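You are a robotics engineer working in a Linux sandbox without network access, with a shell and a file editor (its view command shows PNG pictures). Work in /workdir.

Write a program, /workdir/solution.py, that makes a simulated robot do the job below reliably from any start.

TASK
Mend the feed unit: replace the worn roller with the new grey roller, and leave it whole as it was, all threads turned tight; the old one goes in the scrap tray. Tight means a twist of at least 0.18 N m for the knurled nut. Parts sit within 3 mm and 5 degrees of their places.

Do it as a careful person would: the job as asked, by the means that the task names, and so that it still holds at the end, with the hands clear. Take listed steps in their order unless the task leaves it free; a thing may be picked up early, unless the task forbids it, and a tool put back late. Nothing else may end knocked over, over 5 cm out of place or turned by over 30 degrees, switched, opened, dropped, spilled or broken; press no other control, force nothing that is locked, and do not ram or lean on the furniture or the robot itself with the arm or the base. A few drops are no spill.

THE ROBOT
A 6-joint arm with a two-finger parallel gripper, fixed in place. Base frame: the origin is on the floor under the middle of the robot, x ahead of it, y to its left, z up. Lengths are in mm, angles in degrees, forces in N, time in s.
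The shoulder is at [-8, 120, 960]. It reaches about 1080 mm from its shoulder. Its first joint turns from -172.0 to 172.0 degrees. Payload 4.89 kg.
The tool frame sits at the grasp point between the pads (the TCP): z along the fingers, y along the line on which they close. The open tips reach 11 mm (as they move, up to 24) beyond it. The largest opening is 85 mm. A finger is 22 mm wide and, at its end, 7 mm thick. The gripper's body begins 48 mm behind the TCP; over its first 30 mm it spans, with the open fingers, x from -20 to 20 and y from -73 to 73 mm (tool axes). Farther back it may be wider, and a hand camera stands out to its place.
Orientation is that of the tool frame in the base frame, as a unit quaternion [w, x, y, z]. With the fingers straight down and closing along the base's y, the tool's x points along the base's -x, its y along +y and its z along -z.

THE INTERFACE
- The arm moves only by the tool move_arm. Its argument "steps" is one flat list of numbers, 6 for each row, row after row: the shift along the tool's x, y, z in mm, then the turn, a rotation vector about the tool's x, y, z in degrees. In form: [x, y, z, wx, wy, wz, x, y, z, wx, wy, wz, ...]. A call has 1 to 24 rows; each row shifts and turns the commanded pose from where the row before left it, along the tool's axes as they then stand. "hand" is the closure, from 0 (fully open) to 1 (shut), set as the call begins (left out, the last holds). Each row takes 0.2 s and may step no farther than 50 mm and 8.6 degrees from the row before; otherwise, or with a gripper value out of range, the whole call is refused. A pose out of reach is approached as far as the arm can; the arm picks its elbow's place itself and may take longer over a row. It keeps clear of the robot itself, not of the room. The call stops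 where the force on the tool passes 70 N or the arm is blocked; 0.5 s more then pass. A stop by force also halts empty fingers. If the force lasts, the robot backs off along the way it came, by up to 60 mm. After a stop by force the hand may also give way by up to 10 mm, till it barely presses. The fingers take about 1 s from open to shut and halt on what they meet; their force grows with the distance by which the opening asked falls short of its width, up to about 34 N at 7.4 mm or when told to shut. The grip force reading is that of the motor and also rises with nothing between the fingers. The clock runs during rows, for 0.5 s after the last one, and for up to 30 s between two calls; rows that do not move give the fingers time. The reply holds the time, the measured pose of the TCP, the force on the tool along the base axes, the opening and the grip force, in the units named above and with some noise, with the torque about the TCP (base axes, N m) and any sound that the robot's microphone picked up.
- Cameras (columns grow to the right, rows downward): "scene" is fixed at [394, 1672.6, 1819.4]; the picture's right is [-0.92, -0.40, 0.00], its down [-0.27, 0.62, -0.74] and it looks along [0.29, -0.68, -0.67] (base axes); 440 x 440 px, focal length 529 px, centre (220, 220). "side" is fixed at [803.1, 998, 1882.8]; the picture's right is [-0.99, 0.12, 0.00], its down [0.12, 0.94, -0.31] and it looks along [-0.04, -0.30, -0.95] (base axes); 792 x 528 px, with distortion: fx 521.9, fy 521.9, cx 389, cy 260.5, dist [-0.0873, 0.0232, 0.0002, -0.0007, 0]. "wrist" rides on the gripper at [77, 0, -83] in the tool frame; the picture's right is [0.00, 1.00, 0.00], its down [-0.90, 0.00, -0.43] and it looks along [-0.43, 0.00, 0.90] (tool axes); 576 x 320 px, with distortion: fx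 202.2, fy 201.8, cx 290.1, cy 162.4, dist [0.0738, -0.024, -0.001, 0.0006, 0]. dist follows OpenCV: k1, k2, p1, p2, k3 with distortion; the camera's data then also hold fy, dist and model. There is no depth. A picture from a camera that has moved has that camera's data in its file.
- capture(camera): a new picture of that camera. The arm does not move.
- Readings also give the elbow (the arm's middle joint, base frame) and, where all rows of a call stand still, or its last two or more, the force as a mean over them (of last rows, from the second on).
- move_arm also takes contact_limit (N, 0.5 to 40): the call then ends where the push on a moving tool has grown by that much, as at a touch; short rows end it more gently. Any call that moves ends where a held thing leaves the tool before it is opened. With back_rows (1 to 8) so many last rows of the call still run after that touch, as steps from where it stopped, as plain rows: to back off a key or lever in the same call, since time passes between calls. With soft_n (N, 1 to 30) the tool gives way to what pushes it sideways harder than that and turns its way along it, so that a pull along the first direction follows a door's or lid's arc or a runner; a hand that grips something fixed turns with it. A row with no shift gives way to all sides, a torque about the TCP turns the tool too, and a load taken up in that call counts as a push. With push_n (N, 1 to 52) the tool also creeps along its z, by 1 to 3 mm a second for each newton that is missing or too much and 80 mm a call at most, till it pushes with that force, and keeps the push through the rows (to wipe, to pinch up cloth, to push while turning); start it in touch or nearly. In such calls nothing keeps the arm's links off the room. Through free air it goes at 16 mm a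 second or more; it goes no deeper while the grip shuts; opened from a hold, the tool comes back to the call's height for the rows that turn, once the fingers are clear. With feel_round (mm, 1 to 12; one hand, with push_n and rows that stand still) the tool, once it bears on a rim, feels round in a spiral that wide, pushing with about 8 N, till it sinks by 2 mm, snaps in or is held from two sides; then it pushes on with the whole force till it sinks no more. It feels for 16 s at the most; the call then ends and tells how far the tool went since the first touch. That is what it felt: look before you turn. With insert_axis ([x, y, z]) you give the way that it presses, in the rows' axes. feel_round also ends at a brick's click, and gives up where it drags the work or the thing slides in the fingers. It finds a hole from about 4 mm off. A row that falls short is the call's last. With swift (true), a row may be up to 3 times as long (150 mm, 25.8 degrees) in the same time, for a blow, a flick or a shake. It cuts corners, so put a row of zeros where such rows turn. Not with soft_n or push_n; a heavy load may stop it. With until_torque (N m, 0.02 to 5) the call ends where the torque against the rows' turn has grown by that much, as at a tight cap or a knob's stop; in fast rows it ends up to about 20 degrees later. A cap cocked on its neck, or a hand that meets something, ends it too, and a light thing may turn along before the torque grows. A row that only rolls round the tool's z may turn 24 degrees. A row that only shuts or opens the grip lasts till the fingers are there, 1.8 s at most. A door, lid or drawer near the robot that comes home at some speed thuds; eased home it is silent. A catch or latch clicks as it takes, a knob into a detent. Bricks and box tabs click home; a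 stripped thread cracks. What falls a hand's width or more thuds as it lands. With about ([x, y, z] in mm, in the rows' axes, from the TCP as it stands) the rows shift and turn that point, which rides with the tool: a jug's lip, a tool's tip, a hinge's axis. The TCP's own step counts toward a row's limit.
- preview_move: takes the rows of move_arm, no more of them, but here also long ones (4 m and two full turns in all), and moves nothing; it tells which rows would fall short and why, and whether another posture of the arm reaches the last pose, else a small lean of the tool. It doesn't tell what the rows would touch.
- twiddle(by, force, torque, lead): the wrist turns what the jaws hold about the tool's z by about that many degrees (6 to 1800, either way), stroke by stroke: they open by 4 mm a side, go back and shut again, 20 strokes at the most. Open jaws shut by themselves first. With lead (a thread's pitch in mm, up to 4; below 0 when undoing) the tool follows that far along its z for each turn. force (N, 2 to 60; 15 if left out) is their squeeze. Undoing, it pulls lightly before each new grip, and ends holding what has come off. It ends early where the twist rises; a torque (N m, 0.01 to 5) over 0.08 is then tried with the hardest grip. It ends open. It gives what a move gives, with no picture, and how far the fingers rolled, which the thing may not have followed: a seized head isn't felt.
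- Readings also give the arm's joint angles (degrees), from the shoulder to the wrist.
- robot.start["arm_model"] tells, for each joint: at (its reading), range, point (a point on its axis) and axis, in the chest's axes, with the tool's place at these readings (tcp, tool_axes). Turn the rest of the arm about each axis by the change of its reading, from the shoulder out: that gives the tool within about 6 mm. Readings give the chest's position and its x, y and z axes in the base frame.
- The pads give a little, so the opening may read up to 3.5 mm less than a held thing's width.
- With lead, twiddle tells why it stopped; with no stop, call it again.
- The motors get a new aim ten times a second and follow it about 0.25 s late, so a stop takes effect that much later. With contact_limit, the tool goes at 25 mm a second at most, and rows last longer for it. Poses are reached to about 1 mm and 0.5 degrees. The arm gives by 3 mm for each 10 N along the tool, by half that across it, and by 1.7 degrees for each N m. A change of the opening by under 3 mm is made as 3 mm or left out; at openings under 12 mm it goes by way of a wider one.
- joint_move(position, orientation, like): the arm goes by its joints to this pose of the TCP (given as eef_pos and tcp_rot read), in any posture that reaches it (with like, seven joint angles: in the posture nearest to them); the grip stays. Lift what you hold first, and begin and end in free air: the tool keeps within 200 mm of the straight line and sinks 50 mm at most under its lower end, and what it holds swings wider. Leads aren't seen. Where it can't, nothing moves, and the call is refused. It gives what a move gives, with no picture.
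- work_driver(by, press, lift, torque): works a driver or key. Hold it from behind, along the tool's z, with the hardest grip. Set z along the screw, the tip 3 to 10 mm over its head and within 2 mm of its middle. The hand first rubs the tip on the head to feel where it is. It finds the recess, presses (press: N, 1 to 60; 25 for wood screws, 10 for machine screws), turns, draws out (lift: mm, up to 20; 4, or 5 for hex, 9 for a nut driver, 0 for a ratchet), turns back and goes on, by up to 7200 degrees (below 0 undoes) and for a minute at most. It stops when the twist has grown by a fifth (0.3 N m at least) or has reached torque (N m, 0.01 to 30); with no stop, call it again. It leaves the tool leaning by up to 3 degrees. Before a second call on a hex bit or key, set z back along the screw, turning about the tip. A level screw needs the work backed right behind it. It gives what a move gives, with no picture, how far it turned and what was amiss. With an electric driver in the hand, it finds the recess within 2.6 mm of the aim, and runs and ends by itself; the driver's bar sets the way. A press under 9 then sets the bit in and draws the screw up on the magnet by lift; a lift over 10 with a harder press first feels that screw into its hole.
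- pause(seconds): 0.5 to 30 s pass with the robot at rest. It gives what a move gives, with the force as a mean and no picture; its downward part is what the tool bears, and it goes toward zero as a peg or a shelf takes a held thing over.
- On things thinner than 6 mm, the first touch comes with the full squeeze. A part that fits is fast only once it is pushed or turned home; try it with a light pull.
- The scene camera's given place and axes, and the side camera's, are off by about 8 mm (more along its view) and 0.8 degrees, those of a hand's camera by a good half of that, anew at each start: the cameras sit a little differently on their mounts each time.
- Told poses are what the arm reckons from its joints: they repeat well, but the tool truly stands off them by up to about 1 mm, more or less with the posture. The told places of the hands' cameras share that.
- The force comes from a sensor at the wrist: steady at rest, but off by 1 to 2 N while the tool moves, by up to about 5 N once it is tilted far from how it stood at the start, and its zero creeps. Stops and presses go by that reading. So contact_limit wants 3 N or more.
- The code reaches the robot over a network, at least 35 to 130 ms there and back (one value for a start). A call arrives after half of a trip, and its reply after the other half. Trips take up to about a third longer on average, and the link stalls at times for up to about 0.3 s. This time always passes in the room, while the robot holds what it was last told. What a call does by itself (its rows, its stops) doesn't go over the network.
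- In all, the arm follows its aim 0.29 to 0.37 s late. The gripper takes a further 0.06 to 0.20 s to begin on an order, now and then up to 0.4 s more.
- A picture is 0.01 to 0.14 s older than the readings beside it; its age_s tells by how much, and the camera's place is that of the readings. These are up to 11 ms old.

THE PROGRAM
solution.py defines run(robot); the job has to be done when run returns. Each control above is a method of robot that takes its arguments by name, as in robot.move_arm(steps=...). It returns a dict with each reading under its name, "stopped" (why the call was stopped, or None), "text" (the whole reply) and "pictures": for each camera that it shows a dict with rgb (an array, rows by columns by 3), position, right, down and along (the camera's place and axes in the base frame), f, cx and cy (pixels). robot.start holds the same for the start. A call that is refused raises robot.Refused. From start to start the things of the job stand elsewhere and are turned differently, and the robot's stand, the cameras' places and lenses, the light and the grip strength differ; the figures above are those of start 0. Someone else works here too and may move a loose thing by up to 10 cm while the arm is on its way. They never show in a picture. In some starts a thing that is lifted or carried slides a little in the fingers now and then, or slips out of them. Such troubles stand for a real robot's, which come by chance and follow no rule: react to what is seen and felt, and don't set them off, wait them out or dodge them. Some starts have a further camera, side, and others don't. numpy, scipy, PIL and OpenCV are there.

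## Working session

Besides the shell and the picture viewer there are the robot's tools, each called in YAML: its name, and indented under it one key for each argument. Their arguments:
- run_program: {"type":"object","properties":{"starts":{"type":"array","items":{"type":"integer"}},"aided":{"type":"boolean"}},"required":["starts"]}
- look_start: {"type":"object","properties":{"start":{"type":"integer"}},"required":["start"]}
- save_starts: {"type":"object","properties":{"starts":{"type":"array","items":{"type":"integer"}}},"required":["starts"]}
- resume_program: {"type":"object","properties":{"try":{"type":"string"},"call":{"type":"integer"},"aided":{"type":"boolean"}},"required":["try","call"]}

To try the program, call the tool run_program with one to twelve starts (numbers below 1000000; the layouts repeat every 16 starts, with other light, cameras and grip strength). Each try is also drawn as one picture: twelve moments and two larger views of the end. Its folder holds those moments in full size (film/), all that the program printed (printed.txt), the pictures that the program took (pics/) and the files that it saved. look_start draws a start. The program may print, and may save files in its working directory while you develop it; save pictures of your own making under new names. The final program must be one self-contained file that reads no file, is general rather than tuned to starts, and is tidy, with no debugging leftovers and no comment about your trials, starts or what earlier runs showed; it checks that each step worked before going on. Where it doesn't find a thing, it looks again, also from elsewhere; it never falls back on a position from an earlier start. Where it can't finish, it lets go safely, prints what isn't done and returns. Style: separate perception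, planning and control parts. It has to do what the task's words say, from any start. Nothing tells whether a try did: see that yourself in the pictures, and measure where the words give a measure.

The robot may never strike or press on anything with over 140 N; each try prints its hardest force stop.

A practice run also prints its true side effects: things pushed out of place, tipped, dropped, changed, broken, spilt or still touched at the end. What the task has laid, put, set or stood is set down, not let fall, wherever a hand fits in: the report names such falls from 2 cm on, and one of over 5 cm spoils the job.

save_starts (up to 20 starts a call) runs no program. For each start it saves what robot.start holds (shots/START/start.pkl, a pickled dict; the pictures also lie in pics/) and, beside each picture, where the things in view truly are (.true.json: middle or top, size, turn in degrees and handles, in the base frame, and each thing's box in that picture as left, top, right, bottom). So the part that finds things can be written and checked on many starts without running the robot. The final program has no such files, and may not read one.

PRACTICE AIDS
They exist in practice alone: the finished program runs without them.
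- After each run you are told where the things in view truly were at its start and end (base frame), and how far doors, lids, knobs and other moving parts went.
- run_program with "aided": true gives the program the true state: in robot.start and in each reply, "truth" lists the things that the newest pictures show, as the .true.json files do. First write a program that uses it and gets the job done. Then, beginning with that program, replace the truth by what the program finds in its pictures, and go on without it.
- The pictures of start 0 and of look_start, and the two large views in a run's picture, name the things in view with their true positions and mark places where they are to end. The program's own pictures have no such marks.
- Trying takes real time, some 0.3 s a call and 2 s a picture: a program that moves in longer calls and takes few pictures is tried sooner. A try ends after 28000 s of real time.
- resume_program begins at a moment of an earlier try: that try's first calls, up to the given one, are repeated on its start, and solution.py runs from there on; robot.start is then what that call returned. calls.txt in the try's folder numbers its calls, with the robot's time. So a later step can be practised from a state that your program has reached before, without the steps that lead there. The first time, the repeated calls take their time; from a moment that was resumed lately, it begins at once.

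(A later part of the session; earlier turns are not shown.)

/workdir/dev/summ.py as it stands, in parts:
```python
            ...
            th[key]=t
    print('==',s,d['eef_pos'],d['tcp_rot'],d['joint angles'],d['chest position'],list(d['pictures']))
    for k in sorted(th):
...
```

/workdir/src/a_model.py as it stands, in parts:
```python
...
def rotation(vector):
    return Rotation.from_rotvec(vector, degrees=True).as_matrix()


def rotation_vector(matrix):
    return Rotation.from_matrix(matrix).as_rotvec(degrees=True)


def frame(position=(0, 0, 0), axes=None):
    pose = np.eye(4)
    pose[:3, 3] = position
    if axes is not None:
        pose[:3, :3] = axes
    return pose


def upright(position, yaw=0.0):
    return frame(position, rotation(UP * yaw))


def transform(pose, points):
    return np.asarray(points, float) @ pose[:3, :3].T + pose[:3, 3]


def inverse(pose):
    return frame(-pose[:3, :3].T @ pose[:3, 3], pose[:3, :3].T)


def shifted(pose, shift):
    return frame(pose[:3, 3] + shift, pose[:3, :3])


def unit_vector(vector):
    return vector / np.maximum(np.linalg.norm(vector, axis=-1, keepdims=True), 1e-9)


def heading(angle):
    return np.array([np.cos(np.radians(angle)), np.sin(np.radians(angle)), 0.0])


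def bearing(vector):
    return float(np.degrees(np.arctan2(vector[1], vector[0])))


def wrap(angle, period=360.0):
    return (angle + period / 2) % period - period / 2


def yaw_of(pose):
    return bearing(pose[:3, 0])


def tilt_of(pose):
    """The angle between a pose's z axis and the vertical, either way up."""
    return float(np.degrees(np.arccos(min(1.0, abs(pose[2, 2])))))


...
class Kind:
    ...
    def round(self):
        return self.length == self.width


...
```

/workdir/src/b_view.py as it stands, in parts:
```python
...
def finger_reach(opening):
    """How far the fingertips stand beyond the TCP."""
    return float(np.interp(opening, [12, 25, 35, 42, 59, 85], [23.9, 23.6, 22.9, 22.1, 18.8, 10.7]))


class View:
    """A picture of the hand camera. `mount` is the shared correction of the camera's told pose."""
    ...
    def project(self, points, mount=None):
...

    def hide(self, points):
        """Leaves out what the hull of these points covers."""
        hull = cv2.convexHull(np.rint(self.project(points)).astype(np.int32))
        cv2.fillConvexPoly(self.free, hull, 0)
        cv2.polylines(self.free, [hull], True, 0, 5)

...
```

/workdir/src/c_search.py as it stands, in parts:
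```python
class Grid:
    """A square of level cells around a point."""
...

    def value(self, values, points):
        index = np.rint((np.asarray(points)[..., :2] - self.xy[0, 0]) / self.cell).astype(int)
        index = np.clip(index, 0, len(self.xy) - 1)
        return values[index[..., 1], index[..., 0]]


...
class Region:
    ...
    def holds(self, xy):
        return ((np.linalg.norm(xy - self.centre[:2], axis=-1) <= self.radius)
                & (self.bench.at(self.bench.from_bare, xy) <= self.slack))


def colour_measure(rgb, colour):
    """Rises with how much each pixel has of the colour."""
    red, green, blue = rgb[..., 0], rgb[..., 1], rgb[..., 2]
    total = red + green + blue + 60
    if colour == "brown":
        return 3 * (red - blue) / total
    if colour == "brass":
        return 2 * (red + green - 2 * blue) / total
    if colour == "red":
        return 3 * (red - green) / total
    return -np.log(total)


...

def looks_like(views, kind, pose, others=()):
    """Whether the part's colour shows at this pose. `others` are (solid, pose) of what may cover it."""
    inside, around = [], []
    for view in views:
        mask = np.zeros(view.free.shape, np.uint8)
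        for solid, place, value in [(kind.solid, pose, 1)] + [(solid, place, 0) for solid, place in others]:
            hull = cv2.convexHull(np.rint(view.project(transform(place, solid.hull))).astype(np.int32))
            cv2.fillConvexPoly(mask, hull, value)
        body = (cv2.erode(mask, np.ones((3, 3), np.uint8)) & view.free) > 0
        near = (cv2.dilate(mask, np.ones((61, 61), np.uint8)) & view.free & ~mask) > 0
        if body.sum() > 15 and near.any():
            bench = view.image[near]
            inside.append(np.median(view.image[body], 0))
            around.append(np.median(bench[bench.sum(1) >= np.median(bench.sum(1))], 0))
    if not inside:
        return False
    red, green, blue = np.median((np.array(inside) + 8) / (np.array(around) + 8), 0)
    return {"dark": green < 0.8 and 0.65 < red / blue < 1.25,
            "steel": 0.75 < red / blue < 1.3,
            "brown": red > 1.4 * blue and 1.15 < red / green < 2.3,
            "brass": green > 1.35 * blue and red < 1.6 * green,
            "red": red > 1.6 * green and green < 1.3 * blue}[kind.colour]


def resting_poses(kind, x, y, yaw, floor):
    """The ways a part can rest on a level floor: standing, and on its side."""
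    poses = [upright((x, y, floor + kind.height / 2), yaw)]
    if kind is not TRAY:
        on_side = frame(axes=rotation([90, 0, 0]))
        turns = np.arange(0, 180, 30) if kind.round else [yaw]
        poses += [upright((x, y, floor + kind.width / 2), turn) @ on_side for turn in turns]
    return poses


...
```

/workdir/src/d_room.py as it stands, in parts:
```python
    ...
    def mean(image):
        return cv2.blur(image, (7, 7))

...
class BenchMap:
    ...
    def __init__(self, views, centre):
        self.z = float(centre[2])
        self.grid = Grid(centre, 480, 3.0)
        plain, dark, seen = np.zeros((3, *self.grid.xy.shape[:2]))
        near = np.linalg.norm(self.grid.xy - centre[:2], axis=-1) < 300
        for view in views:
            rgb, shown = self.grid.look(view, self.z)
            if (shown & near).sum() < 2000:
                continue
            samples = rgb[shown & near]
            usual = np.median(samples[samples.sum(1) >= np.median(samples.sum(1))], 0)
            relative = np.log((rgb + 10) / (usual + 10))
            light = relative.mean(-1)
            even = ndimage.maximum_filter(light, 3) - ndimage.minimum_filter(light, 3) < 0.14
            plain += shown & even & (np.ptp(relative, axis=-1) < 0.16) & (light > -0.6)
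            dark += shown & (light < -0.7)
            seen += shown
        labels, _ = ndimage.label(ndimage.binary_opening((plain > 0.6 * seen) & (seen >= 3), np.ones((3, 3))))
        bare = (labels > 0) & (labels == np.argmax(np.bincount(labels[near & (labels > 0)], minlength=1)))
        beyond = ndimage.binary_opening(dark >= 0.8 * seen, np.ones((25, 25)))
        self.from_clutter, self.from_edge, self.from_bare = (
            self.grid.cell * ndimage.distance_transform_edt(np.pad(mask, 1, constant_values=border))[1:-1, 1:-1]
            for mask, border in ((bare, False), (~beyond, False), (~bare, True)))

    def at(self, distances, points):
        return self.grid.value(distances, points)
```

```bash
cd /workdir; python3 - <<'E'
s=open('src/c_search.py').read()
a=s.index('def looks_like'); b=s.index('def resting_poses')
s=s[:a]+'''def looks_like(views, kind, pose):
    """Whether the part's colour shows at this pose, taking the bench in each view for white."""
    ratios = []
    for view in views:
        mask = np.zeros(view.free.shape, np.uint8)
        cv2.fillConvexPoly(mask, view.hull_of(transform(pose, kind.solid.hull)), 1)
        body = (cv2.erode(mask, np.ones((3, 3), np.uint8)) & view.free) > 0
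        if body.sum() > 15:
            ratios.append((np.median(view.image[body], 0) + 8) / (usual_colour(view.image[view.free > 0][::7]) + 8))
    if not ratios:
        return False
    red, green, blue = np.median(ratios, 0)
    return {"dark": green < 0.85 and 0.65 < red / blue < 1.25,
            "steel": 0.75 < red / blue < 1.3,
            "brown": red > 1.4 * blue and 1.1 < red / green < 2.3,
            "brass": green > 1.3 * blue and red < 1.6 * green,
            "red": red > 1.6 * green and green < 1.3 * blue}[kind.colour]


'''+s[b:]
s=s.replace('''def colour_measure''','''def usual_colour(samples):
    """The middle colour of the brighter half of the samples."""
    return np.median(samples[samples.sum(1) >= np.median(samples.sum(1))], 0)


def colour_measure''')
s=s.replace('''    def value(self, values, points):
        index = np.rint((np.asarray(points)[..., :2] - self.xy[0, 0]) / self.cell).astype(int)
        index = np.clip(index, 0, len(self.xy) - 1)
''','''    def index(self, points):
        index = np.rint((np.asarray(points)[..., :2] - self.xy[0, 0]) / self.cell).astype(np.int32)
        return np.clip(index, 0, len(self.xy) - 1)

    def value(self, values, points):
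        index = self.index(points)
''').replace("self.bench.at(self.bench.from_bare, xy)","self.bench.grid.value(self.bench.from_bare, xy)")
open('src/c_search.py','w').write(s)
s=open('src/b_view.py').read()
s=s.replace('''    def hide(self, points):
        """Leaves out what the hull of these points covers."""
        hull = cv2.convexHull(np.rint(self.project(points)).astype(np.int32))
''','''    def hull_of(self, points):
        return cv2.convexHull(np.rint(self.project(points)).astype(np.int32))

    def hide(self, points):
        """Leaves out what the hull of these points covers."""
        hull = self.hull_of(points)
''')
open('src/b_view.py','w').write(s)
s=open('src/d_room.py').read()
s=s.replace('''            samples = rgb[shown & near]
            usual = np.median(samples[samples.sum(1) >= np.median(samples.sum(1))], 0)
            relative = np.log((rgb + 10) / (usual + 10))
''','''            relative = np.log((rgb + 10) / (usual_colour(rgb[shown & near]) + 10))
''').replace('''
    def at(self, distances, points):
        return self.grid.value(distances, points)
''','').replace("        self.z = float(centre[2])\n","").replace("self.grid.look(view, self.z)","self.grid.look(view, centre[2])")
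open('src/d_room.py','w').write(s)
E
cat > src/e_plan.py <<'E'


# ======================================================================================
# Planning
# ======================================================================================

POINTING_DOWN = np.diag([-1.0, 1.0, -1.0])
TIP_GAP = 2.0          # the fingertips stay this far above a part's underside
FINGER_ROOM = 12.0     # the jaws open this much wider than a part


def tool_down(position, yaw, lean=0.0):
    """The tool pointing down; at yaw 0 its camera is on the -x side. It leans about its closing line."""
    return frame(position, rotation(UP * yaw) @ POINTING_DOWN @ rotation([0, lean, 0]))


def backed_off(tool, distance):
    return shifted(tool, -distance * tool[:3, 2])


class ArmShape:
    """What the arm can reach, from its model."""

    def __init__(self, start):
        model = start["arm_model"]
        chest = frame(start["chest position"], np.array(start["chest axes"]).T)
        points, axes = transform(chest, model["point"]), np.array(model["axis"]) @ chest[:3, :3].T
        links = np.diff(points[[1, 3, 4]], axis=0)
        self.origin = points[0]
        self.span = np.linalg.norm(np.cross(links, axes[1]), axis=1).sum()
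        self.side = (points[5] - points[0]) @ axes[1]
        self.wrist = abs((points[5] - points[4]) @ axes[5])
        self.hand = (transform(chest, model["tcp"]) - points[5]) @ axes[6]
        self.roll_limit = min(np.abs(model["range"][6])) - 8

    def azimuth(self, point):
        return bearing(point - self.origin)

    def radius(self, point):
        return float(np.linalg.norm((point - self.origin)[:2]))

    def polar(self, azimuth, radius, z):
        return np.append((self.origin + radius * heading(azimuth))[:2], z)

    def posture(self, tool):
        """The first joint's angle, the wrist's roll, the length left to stretch, and the wrist's frame."""
        x, z = tool[:3, 0], tool[:3, 2]
        centre = tool[:3, 3] - self.hand * z
        swing = self.azimuth(centre) - np.degrees(np.arcsin(self.side / max(self.radius(centre), self.side)))
        inward = unit_vector(np.cross(heading(swing + 90), z))
        end = centre + self.wrist * inward - self.origin
        roll = np.degrees(np.arctan2(np.cross(inward, x) @ z, inward @ x))
        wrist = frame(centre, np.stack([inward, np.cross(z, inward), z], 1))
        return swing, roll, self.span - np.hypot(end @ heading(swing), end[2]), wrist

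    def reaches(self, tool, spare=5.0):
        _, roll, left, _ = self.posture(tool)
        return left >= spare and abs(roll) <= self.roll_limit

    def drawn_in(self, tool, spare=5.0):
        """The pose, moved toward the robot as far as is needed to reach it."""
        for _ in range(20):
            missing = spare - self.posture(tool)[2]
            if missing <= 0:
                break
            tool = shifted(tool, -(missing + 0.2) * heading(self.azimuth(tool[:3, 3])))
        return tool

    def split(self, tool):
        """The tool's yaw, counted the way the wrist winds, and the rotation vector of its lean."""
        axis = np.cross(-UP, tool[:3, 2])
        lean = unit_vector(axis) * np.degrees(np.arctan2(np.linalg.norm(axis), -tool[2, 2]))
        swing, roll, _, _ = self.posture(tool)
        yaw = bearing(-rotation(-lean) @ tool[:3, 0])
        return swing - roll + wrap(yaw - swing + roll), lean

    def blend(self, start, goal, shares):
        """Poses between two, turning the way that the wrist can."""
        (yaw0, lean0), (yaw1, lean1) = self.split(start), self.split(goal)
        return [frame(start[:3, 3] + share * (goal[:3, 3] - start[:3, 3]),
                      rotation(lean0 + share * (lean1 - lean0)) @ rotation(UP * (yaw0 + share * (yaw1 - yaw0)))
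                      @ POINTING_DOWN) for share in shares]

    def turn_between(self, start, goal):
        (yaw0, lean0), (yaw1, lean1) = self.split(start), self.split(goal)
        return abs(yaw1 - yaw0) + np.linalg.norm(lean1 - lean0)


def box_points(x, y, z, spacing):
    """Points on the surface of a box, given its three (low, high) ranges."""
    steps = [np.linspace(low, high, int(np.ceil((high - low) / spacing)) + 1) for low, high in (x, y, z)]
    points = np.stack(np.meshgrid(*steps, indexing="ij"), -1)
    surface = np.ones(points.shape[:3], bool)
    surface[1:-1, 1:-1, 1:-1] = False
    return points[surface]


WRIST_POINTS = box_points((-65, 160), (-48, 48), (0, 45), 16)


def hand_points(opening):
    """Points on the gripper and its camera, in the tool frame."""
    half, tip = opening / 2, finger_reach(opening)
    finger = np.vstack([box_points((-11, 11), (half, half + 8), (tip - 10, tip), 4),
                        box_points((-11, 11), (half, half + 13), (tip - 40, tip - 10), 6),
                        box_points((-18, 18), (half, half + 29), (-45, tip - 40), 8),
                        box_points((-20, 20), (0, 59 + opening / 6), (-85, -48), 8)])
    return np.vstack([finger, finger * [1, -1, 1], box_points((-38, 38), (-38, 38), (-130, -85), 10),
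                      box_points((38, 98), (-18, 18), (-120, -85), 8),
                      box_points((-60, -38), (-25, 25), (-120, -82), 8)])


class Terrain:
    """The heights of everything on the bench, grown sideways by each of several margins."""
    MARGINS = (2, 6, 12, 20)
    PENALTIES = (300, 30, 8, 2)

    def __init__(self, shape, centre, tops, bodies):
        self.shape, self.bench, self.grid = shape, centre[2], Grid(centre, 560, 2.0)
        heights = np.full(self.grid.xy.shape[:2], self.bench, np.float32)
        index = self.grid.index(tops)
        np.maximum.at(heights, (index[:, 1], index[:, 0]), tops[:, 2] + 4)
        heights = cv2.dilate(heights, np.ones((3, 3), np.uint8))
        for points in bodies:
            cover = np.zeros_like(heights)
            cv2.fillConvexPoly(cover, cv2.convexHull(self.grid.index(points)), float(points[:, 2].max()))
            heights = np.maximum(heights, cover)
        self.layers = [cv2.dilate(heights, cv2.getStructuringElement(cv2.MORPH_ELLIPSE, (margin + 1,) * 2))
                       for margin in self.MARGINS]

    def overlaps(self, tool, points):
        """For each margin and each point of the hand and wrist, how deep that point lies in the terrain."""
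        world = np.vstack([transform(tool, points), transform(self.shape.posture(tool)[3], WRIST_POINTS)])
        index = self.grid.index(world)
        return np.array([layer[index[:, 1], index[:, 0]] for layer in self.layers]) - world[:, 2]

    def cost(self, tool, points):
        hits = np.sum(self.overlaps(tool, points) > 0, 1)
        return float(np.dot(self.PENALTIES, (hits > 0) + hits / 100))

    def is_level(self, points, layer):
        return self.grid.value(self.layers[layer], points).max() < self.bench + 1


def plan_route(terrain, start, goal, points, layer, headroom):
    """Poses along the straight way from start to goal, as low as the terrain lets the points pass."""
    shape = terrain.shape
    length = gap(start, goal) + 1.3 * shape.turn_between(start, goal)
    if length < 8:
        return [goal]
    shares = np.linspace(0, 1, int(length / 8) + 2)
    poses = shape.blend(start, goal, shares)
    run = shares * length
    free_at_ends = [np.sum(terrain.overlaps(end, points).max(1) <= 0) - 1 for end in (start, goal)]
    layers = np.minimum(layer, np.minimum(free_at_ends[0] + run // 16, free_at_ends[1] + (length - run) // 16))
    heights = np.full(len(poses), min(start[2, 3], goal[2, 3]))
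    heights[[0, -1]] = start[2, 3], goal[2, 3]
    for _ in range(2):
        for index, (pose, margin) in enumerate(zip(poses, layers.astype(int))):
            if margin >= 0:
                needed = pose[2, 3] + terrain.overlaps(pose, points)[margin].max() + headroom
                heights[index] = max(heights[index], needed)
        heights = np.max(heights - 2.5 * np.abs(run[:, None] - run), 1)
        poses = [shape.drawn_in(shifted(pose, UP * (z - pose[2, 3])), 3.0) for pose, z in zip(poses, heights)]
    return poses + [goal]


def cheapest(options):
    """The choice of the lowest cost among (cost, choice) pairs, or None."""
    return min(options, key=lambda option: option[0], default=(0, None))[1]


def lowest_point(kind, pose):
    return transform(pose, kind.solid.hull)[:, 2].min()


def grip_at(kind, pose, yaw, lean=0.0):
    """The tool pose that takes the part through its middle, as deep as its underside allows."""
    tool = tool_down(pose[:3, 3], yaw, lean)
    beyond = (pose[2, 3] - lowest_point(kind, pose) - TIP_GAP - 11 * abs(tool[2, 0])) / -tool[2, 2]
    return backed_off(tool, finger_reach(kind.width) - max(beyond, 2.0))


def safe_tilt(kind):
    """A part that is let go with less tilt than this comes to stand on its end."""
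    return 0.55 * np.degrees(np.arctan2(kind.width - 4, kind.height))


STEEPEST_LEAN = 45.0


def grip_choices(kind, pose):
    """The (yaw, lean, cost) of the ways to take a part from which it can be stood upright."""
    if not kind.round:
        return [(yaw_of(pose) + turn, lean, 3 * abs(lean)) for turn in (0, 180) for lean in (0, -4, 4)]
    if tilt_of(pose) < 8:
        return [(yaw, lean, 8 * abs(lean)) for yaw in range(0, 360, 10) for lean in (0, -5, 5, -10, 10, -18, 18)]
    choices = []
    for yaw in bearing(pose[:3, 2]) + np.array([0, 180]):
        for lean in range(-45, 46, 5):
            left = tilt_of(inverse(tool_down((0, 0, 0), yaw, lean)) @ pose) - STEEPEST_LEAN
            if left <= safe_tilt(kind):
                choices.append((yaw, lean, 0.2 * abs(lean) + 0.6 * max(left, 0)))
    return choices


def plan_grip(terrain, kind, pose, now, lift, liking=lambda tool: 0.0):
    """The tool pose to take a part with, from which the hand can rise by `lift`."""
    shape, points = terrain.shape, hand_points(kind.width + FINGER_ROOM)
    options = []
    for yaw, lean, cost in grip_choices(kind, pose):
        tool = grip_at(kind, pose, yaw, lean)
        if shape.reaches(tool) and shape.reaches(shifted(tool, UP * lift), 3.0):
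            cost += terrain.cost(tool, points) + 0.02 * shape.turn_between(now, tool) + liking(tool)
            options.append((cost, tool))
    return cheapest(options)


def plan_strokes(terrain, position):
    """The lowest and highest yaw between which the hand can turn a nut at this place."""
    shape, points = terrain.shape, hand_points(NUT.width + FINGER_ROOM)
    swing = shape.posture(tool_down(position, 0))[0]
    yaws = swing + np.arange(-165, 166, 15)
    costs = [terrain.cost(tool_down(position, yaw), points) for yaw in yaws]
    options = []
    for count in (12, 10, 8, 6, 4):
        for first in range(len(yaws) - count):
            part = costs[first:first + count + 1]
            cost = max(part) + np.mean(part) + 5 * (12 - count) + 0.003 * abs(yaws[first + count // 2] - swing)
            options.append((cost, (yaws[first], yaws[first + count])))
    return cheapest(options)


def standing_tool(kind, held, position, yaw):
    """The tool pose at this yaw that brings the held part most nearly upright, its underside at the position."""
    axis = held[:3, 2] * -np.sign(held[2, 2])
    lean = np.clip(np.degrees(np.arctan2(axis[0], -axis[2])), -STEEPEST_LEAN, STEEPEST_LEAN)
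    tool = tool_down((0, 0, 0), yaw, lean if abs(lean) > 1.5 else 0.0)
    part = tool @ held
    bottom = min(lowest_point(kind, part), transform(tool, hand_points(kind.width))[:, 2].min() - 0.5)
    return shifted(tool, np.asarray(position) - [part[0, 3], part[1, 3], bottom])


def plan_parking(terrain, bench, kind, held, now, unit, neighbours):
    """The tool pose that stands the held part on a bare spot near the unit, clear of the neighbours' points."""
    shape, points = terrain.shape, hand_points(kind.width + FINGER_ROOM)
    spots = Grid(unit[:3, 3], 360, 12.0).xy.reshape(-1, 2)
    apart = cKDTree(neighbours[:, :2]).query(spots)[0]
    inland = bench.grid.value(bench.from_edge, spots)
    usable = (bench.grid.value(bench.from_clutter, spots) > kind.width / 2 + 8) & (apart > kind.width / 2 + 30)
    costs = (0.04 * np.linalg.norm(spots - unit[:2, 3], axis=1) + 0.02 * np.linalg.norm(spots - now[:2, 3], axis=1)
             + 0.15 * np.maximum(0, 120 - inland) + 0.3 * np.maximum(0, 65 - apart)
             + 0.08 * np.maximum(0, np.linalg.norm(spots - shape.origin[:2], axis=1) - shape.span))
    stances = [standing_tool(kind, held, (0, 0, terrain.bench), yaw) for yaw in range(0, 360, 15)]
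    line = np.outer(np.linspace(-0.5, 0.5, 9), [kind.length - kind.width, 0, 0])
    best = (np.inf, None)
    for index in sorted(np.flatnonzero(usable & (inland > 45)), key=costs.__getitem__)[:400]:
        for stance in stances:
            if costs[index] >= best[0]:
                return best[1]
            tool = shifted(stance, np.append(spots[index], 0))
            footprint = transform(tool @ held, line)
            if (bench.grid.value(bench.from_clutter, footprint).min() > kind.width / 2 + 6
                    and np.linalg.norm(footprint[:, None, :2] - neighbours[:, :2], axis=2).min() > kind.width / 2 + 30
                    and shape.reaches(shifted(tool, UP * 60), 15.0)):
                cost = costs[index] + terrain.cost(tool, points) + 0.03 * shape.turn_between(now, tool)
                best = min(best, (cost, tool), key=lambda option: option[0])
    return best[1]
E
cat > src/f_control.py <<'E'


# ======================================================================================
# Control
# ======================================================================================

class Mishap(Exception):
    """A step went wrong in a way that another attempt may put right."""


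class GiveUp(Exception):
    """The job can't be finished."""


class Arm:
    """Moves the tool to poses in the base frame and keeps track of the commanded one."""

    def __init__(self, robot, shape):
        self.robot, self.shape, self.reply = robot, shape, robot.start
        self.aim = self.pose
        self.mount = np.zeros(6)
        self.width_held = None

    @property
    def pose(self):
        w, x, y, z = self.reply["tcp_rot"]
        return frame(self.reply["eef_pos"], Rotation.from_quat([x, y, z, w]).as_matrix())

    @property
    def opening(self):
        return self.reply["opening"]

    @property
    def force(self):
        return np.array(self.reply["force"])

    @property
    def twist(self):
        """The torque that resists turning clockwise as seen from above."""
        return self.reply["moment"][2]

    def call(self, rows, **options):
        """Runs up to 24 rows. Returns why they were stopped, or None."""
        start = self.aim
        for row in rows:
            self.aim = self.aim @ frame(row[:3], rotation(row[3:]))
        self.reply = self.robot.move_arm(steps=[float(value) for row in rows for value in row], **options)
        stopped = self.reply["stopped"]
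        if stopped and "row's line" in stopped:
            way = unit_vector(self.aim[:3, 3] - start[:3, 3])
            self.aim = shifted(start, way * (way @ (self.pose[:3, 3] - start[:3, 3])))
        elif stopped or np.linalg.norm(self.pose[:3, 3] - self.aim[:3, 3]) > 8:
            self.aim = self.pose
        if self.width_held and (self.opening < self.width_held - 7 or "left the tool" in (stopped or "")):
            self.width_held = None
            raise Mishap("it slipped out of the fingers")
        return stopped

    def follow(self, poses, step, turn=8.0, rest=0, **options):
        """Goes through the poses, by at most `step` and `turn` a row. Returns why it was stopped, or None."""
        poses = [self.aim] + list(poses)
        run = np.cumsum([0] + [max(np.linalg.norm(b[:3, 3] - a[:3, 3]) / step, self.shape.turn_between(a, b) / turn,
                                   1e-6) for a, b in zip(poses, poses[1:])])
        rows, reached = [], self.aim
        for at in np.linspace(0, run[-1], int(np.ceil(run[-1])) + 1)[1:]:
            piece = min(np.searchsorted(run, at), len(run) - 1) - 1
            share = (at - run[piece]) / (run[piece + 1] - run[piece])
            change = inverse(reached) @ self.shape.blend(poses[piece], poses[piece + 1], [share])[0]
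            rows.append(np.round(np.append(change[:3, 3], rotation_vector(change[:3, :3])), 1))
            reached = reached @ frame(rows[-1][:3], rotation(rows[-1][3:]))
        rows += [np.zeros(6)] * rest
        for first in range(0, len(rows), 24):
            stopped = self.call(rows[first:first + 24], **options)
            if stopped:
                return stopped
        return None

    def move(self, poses, step, turn=8.0, **options):
        """Goes through the poses in free air and comes to rest."""
        stopped = self.follow(poses, step, turn, rest=1, swift=turn > 8.0, **options)
        if stopped or np.linalg.norm(self.pose[:3, 3] - poses[-1][:3, 3]) > 6:
            raise Mishap(f"the hand didn't get to its place ({stopped})")

    def settle(self, goal):
        """Takes out what the arm's measured pose still lacks, sideways and in angle."""
        for _ in range(3):
            error = rotation_vector(goal[:3, :3] @ self.pose[:3, :3].T)
            if gap(self.pose, goal) < 0.25 and np.linalg.norm(error) < 0.45:
                break
            self.aim = frame(np.append(self.pose[:2, 3], self.aim[2, 3]),
                             self.pose[:3, :3] if np.linalg.norm(error) >= 0.45 else self.aim[:3, :3])
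            self.follow([goal], 5.0)

    def feel_to(self, goal, step, limit=5.0):
        """Goes straight to the pose unless it meets something. Returns whether it did meet something."""
        return self.follow([goal], step, contact_limit=limit) is not None

    def feel_round(self, radius):
        """Presses down and circles till a held part finds its peg."""
        self.call([np.zeros(6)] * 2, push_n=10, feel_round=radius)
        self.aim = self.pose

    def roll(self, angle, advance=0.0, turn=22.5, **options):
        """Turns the tool clockwise, as seen from above, while it goes down by `advance`."""
        shares = np.linspace(0, 1, int(np.ceil(abs(angle) / turn)) + 1)
        rows = np.diff(np.round(np.outer(shares, [0, 0, advance, 0, 0, angle]), 1), axis=0)
        return self.call(rows, **options)

    def open_to(self, width):
        self.width_held = None
        self.call([np.zeros(6)], hand=float(np.clip(1 - width / 85, 0, 1)))

    def grip(self, width):
        """Shuts the fingers. Returns whether they hold something of about this width."""
        self.width_held = None
        self.call([np.zeros(6)], hand=1.0)
        if abs(self.opening - width + 0.7) < 3.0:
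            self.width_held = self.opening
        return self.width_held is not None

    def wait(self, seconds):
        self.call([np.zeros(6)] * int(np.ceil(seconds / 0.2)))

    def look(self):
        return View(self.robot.capture(camera="wrist")["pictures"]["wrist"], self.pose, self.opening, self.mount)
E
```

```text
(no output)
```

```bash
cd /workdir; ls -la . src dev runs; wc -l src/*; cat src/a_model.py
```

```text
.:
total 40
drwxr-xr-x  8 agent agent 4096 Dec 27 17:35 .
drwxr-xr-x 22 root  root  4096 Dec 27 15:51 ..
drwxr-xr-x  2 agent agent 4096 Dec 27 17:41 dev
drwxr-xr-x  2 agent agent 4096 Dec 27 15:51 pics
drwxr-xr-x 20 agent agent 4096 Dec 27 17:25 runs
drwxr-xr-x 18 agent agent 4096 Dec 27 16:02 shots
-rw-r--r--  1 agent agent 5001 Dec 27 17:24 solution.py
drwxr-xr-x  2 agent agent 4096 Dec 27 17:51 src
drwxr-xr-x  3 agent agent 4096 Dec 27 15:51 start0

dev:
total 22156
drwxr-xr-x 2 agent agent    4096 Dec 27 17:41 .
drwxr-xr-x 8 agent agent    4096 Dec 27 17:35 ..
-rw-r--r-- 1 agent agent    3193 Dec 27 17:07 base.py
-rw-r--r-- 1 agent agent 4874786 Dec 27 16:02 m_scene_0.png
-rw-r--r-- 1 agent agent 2425884 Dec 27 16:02 m_side_0.png
-rw-r--r-- 1 agent agent 2251668 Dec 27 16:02 m_side_12.png
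-rw-r--r-- 1 agent agent 2356306 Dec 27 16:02 m_side_4.png
-rw-r--r-- 1 agent agent 2382997 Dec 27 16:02 m_side_8.png
-rw-r--r-- 1 agent agent 2399744 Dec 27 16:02 m_wrist_0.png
-rw-r--r-- 1 agent agent 1839540 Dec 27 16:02 m_wrist_9.png
-rw-r--r-- 1 agent agent     676 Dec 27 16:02 mont.py
-rw-r--r-- 1 agent agent     522 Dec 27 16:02 summ.py
-rw-r--r-- 1 agent agent    2912 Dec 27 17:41 t.py
-rw-r--r-- 1 agent agent    1199 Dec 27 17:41 t1.py
-rw-r--r-- 1 agent agent    1555 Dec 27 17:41 t2.py
-rw-r--r-- 1 agent agent    1129 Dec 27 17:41 t3.py
-rw-r--r-- 1 agent agent    1593 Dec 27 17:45 t4.py
-rw-r--r-- 1 agent agent 1228921 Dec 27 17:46 v.png
-rw-r--r-- 1 agent agent 2862387 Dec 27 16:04 v1.png
-rw-r--r-- 1 agent agent     815 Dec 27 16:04 view.py

runs:
total 80
drwxr-xr-x 20 agent agent 4096 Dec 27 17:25 .
drwxr-xr-x  8 agent agent 4096 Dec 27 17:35 ..
drwxr-xr-x  4 agent agent 4096 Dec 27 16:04 002_start0
drwxr-xr-x  4 agent agent 4096 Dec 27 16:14 003_start0
drwxr-xr-x  4 agent agent 4096 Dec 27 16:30 004_start0
drwxr-xr-x  4 agent agent 4096 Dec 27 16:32 005_start0
drwxr-xr-x  4 agent agent 4096 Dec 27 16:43 006_start0
drwxr-xr-x  4 agent agent 4096 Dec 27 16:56 007_start0
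drwxr-xr-x  4 agent agent 4096 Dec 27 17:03 008_start0
drwxr-xr-x  4 agent agent 4096 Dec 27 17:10 009_start16
drwxr-xr-x  4 agent agent 4096 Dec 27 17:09 009_start17
drwxr-xr-x  4 agent agent 4096 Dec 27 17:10 009_start19
drwxr-xr-x  4 agent agent 4096 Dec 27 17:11 009_start20
drwxr-xr-x  4 agent agent 4096 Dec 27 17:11 009_start21
drwxr-xr-x  4 agent agent 4096 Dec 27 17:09 009_start22
drwxr-xr-x  4 agent agent 4096 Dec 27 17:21 010_start0
drwxr-xr-x  4 agent agent 4096 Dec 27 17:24 011_start1
drwxr-xr-x  4 agent agent 4096 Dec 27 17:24 011_start2
drwxr-xr-x  4 agent agent 4096 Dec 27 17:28 012_start15
drwxr-xr-x  4 agent agent 4096 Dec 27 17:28 012_start2

src:
total 72
drwxr-xr-x 2 agent agent  4096 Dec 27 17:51 .
drwxr-xr-x 8 agent agent  4096 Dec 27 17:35 ..
-rw-r--r-- 1 agent agent  6078 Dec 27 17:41 a_model.py
-rw-r--r-- 1 agent agent 11825 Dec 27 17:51 b_view.py
-rw-r--r-- 1 agent agent  8723 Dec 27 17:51 c_search.py
-rw-r--r-- 1 agent agent  4335 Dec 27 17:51 d_room.py
-rw-r--r-- 1 agent agent 13336 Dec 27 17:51 e_plan.py
-rw-r--r-- 1 agent agent  5579 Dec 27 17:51 f_control.py
  177 src/a_model.py
  230 src/b_view.py
  187 src/c_search.py
   80 src/d_room.py
  268 src/e_plan.py
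  125 src/f_control.py
 1067 total
"""Replaces the worn roller of the feed unit with the new grey one.

The file has five parts: the geometry of the things, perception, planning, control and the job.
Lengths are in mm, angles in degrees, forces in N and torques in N m. A pose is a 4 x 4 matrix.
"""
from dataclasses import dataclass, field

import cv2
import numpy as np
from scipy import ndimage
from scipy.spatial import cKDTree
from scipy.spatial.transform import Rotation

# ======================================================================================
# Geometry
# ======================================================================================

UP = np.array([0.0, 0.0, 1.0])


def rotation(vector):
    return Rotation.from_rotvec(vector, degrees=True).as_matrix()


def rotation_vector(matrix):
    return Rotation.from_matrix(matrix).as_rotvec(degrees=True)


def frame(position=(0, 0, 0), axes=None):
    pose = np.eye(4)
    pose[:3, 3] = position
    if axes is not None:
        pose[:3, :3] = axes
    return pose


def upright(position, yaw=0.0):
    return frame(position, rotation(UP * yaw))


def transform(pose, points):
    return np.asarray(points, float) @ pose[:3, :3].T + pose[:3, 3]


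def inverse(pose):
    return frame(-pose[:3, :3].T @ pose[:3, 3], pose[:3, :3].T)


def shifted(pose, shift):
    return frame(pose[:3, 3] + shift, pose[:3, :3])


def unit_vector(vector):
    return vector / np.maximum(np.linalg.norm(vector, axis=-1, keepdims=True), 1e-9)


def heading(angle):
    return np.array([np.cos(np.radians(angle)), np.sin(np.radians(angle)), 0.0])


def bearing(vector):
    return float(np.degrees(np.arctan2(vector[1], vector[0])))


def wrap(angle, period=360.0):
    return (angle + period / 2) % period - period / 2


def yaw_of(pose):
    return bearing(pose[:3, 0])


def tilt_of(pose):
    """The angle between a pose's z axis and the vertical, either way up."""
    return float(np.degrees(np.arccos(min(1.0, abs(pose[2, 2])))))


def gap(a, b):
    """The level distance between two poses."""
    return float(np.linalg.norm(a[:2, 3] - b[:2, 3]))


def ring(radius, z, x=0.0, count=36):
    angles = np.linspace(0, 2 * np.pi, count, endpoint=False)
    return np.stack([x + radius * np.cos(angles), radius * np.sin(angles), np.full(count, z)], 1)


def rounded_rectangle(length, width, corner, z):
    angles = np.linspace(0, np.pi / 2, 5)
    points = []
    for quarter, (sx, sy) in enumerate([(1, 1), (-1, 1), (-1, -1), (1, -1)]):
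        for angle in angles + quarter * np.pi / 2:
            points.append([sx * (length / 2 - corner) + corner * np.cos(angle),
                           sy * (width / 2 - corner) + corner * np.sin(angle), z])
    return np.array(points)


@dataclass
class Solid:
    """A convex body: points that span it, and the rims and holes on its flat faces.

    A rim or hole is (closed line of points, +1 on the top face or -1 on the bottom face).
    """
    hull: np.ndarray
    rims: list = field(default_factory=list)
    holes: list = field(default_factory=list)
    weight: float = 1.0

    def moved(self, x=0.0, z=0.0):
        shift = np.array([x, 0.0, z])
        return Solid(self.hull + shift, [(line + shift, side) for line, side in self.rims],
                     [(line + shift, side) for line, side in self.holes], self.weight)


def turned(profile, bore=0.0, weight=1.0):
    """A body of revolution from (radius, z) pairs, the same at both ends."""
    hull = np.vstack([ring(r, side * z) for r, z in profile for side in (1, -1)])
    radius, top = max(profile, key=lambda pair: pair[1])
    return Solid(hull, [(ring(radius, side * top), side) for side in (1, -1)],
                 [(ring(bore, side * top), side) for side in (1, -1) if bore], weight)


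def slab(length, width, height, corner, holes=(), weight=1.0):
    faces = [(rounded_rectangle(length, width, corner, side * height / 2), side) for side in (1, -1)]
    bores = [(ring(r, side * height / 2, x), side) for x, r in holes for side in (1, -1)]
    return Solid(np.vstack([line for line, _ in faces]), faces, bores, weight)


@dataclass(frozen=True, eq=False)
class Kind:
    """A kind of loose part. Its frame is at its middle, with z along its bore."""
    name: str
    solid: Solid
    length: float
    width: float
    height: float
    colour: str
    seat: float       # height of its middle over the bench, in the assembled unit

    @property
    def round(self):
        return self.length == self.width


STUD_SPACING = 52.0
STUD_TOP = 102.0
SHAFT_TOP = 96.0
BASE_TOP = 22.0
THREAD_PITCH = 1.0
THREAD_LENGTH = 6.0

ROLLER_SOLID = turned([(16.0, 20.0), (17.3, 12.0), (18.0, 4.0)], bore=4.3)
NUT = Kind("knurled nut", turned([(12.0, 7.0), (13.0, 6.0)], bore=3.2), 26, 26, 14, "steel", 101.0)
PLATE = Kind("bridge plate", slab(130, 24, 9, 6, [(-STUD_SPACING, 4.0), (0, 4.5), (STUD_SPACING, 4.0)]),
             130, 24, 9, "dark", 89.5)
BUSH = Kind("brass bush", turned([(11.0, 6.0)], bore=4.3), 22, 22, 12, "brass", 78.0)
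WORN_ROLLER = Kind("worn roller", ROLLER_SOLID, 36, 36, 40, "brown", 52.0)
GREY_ROLLER = Kind("grey roller", ROLLER_SOLID, 36, 36, 40, "dark", 52.0)
TRAY = Kind("scrap tray", slab(130, 100, 28, 4), 130, 100, 28, "red", 0.0)
TRAY_FLOOR = 4.0

# The unit's frame lies on the bench under the shaft, with x toward a stud.
BARE_UNIT = [slab(143, 83, BASE_TOP, 1).moved(z=BASE_TOP / 2),
             turned([(22.0, 5.0)], weight=0.3).moved(z=27.0),
             turned([(4.0, 31.0)], weight=0.5).moved(z=SHAFT_TOP - 33.0)]
for stud in (-STUD_SPACING, STUD_SPACING):
    BARE_UNIT += [Solid(np.vstack([ring(10.6, BASE_TOP, stud), ring(8.5, BASE_TOP + 6, stud)]), weight=0.5),
                  turned([(8.0, 29.0)]).moved(stud, 56.0), turned([(3.0, 8.5)]).moved(stud, STUD_TOP - 8.5)]


def seat_offset(kind, stud=0):
    return frame((stud * STUD_SPACING, 0, kind.seat))


def unit_solids(fitted):
    """The solids of the unit with these (kind, stud) parts on it; stud is -1 or 1, or 0 for the shaft."""
    return BARE_UNIT + [kind.solid.moved(stud * STUD_SPACING, kind.seat) for kind, stud in fitted]
```

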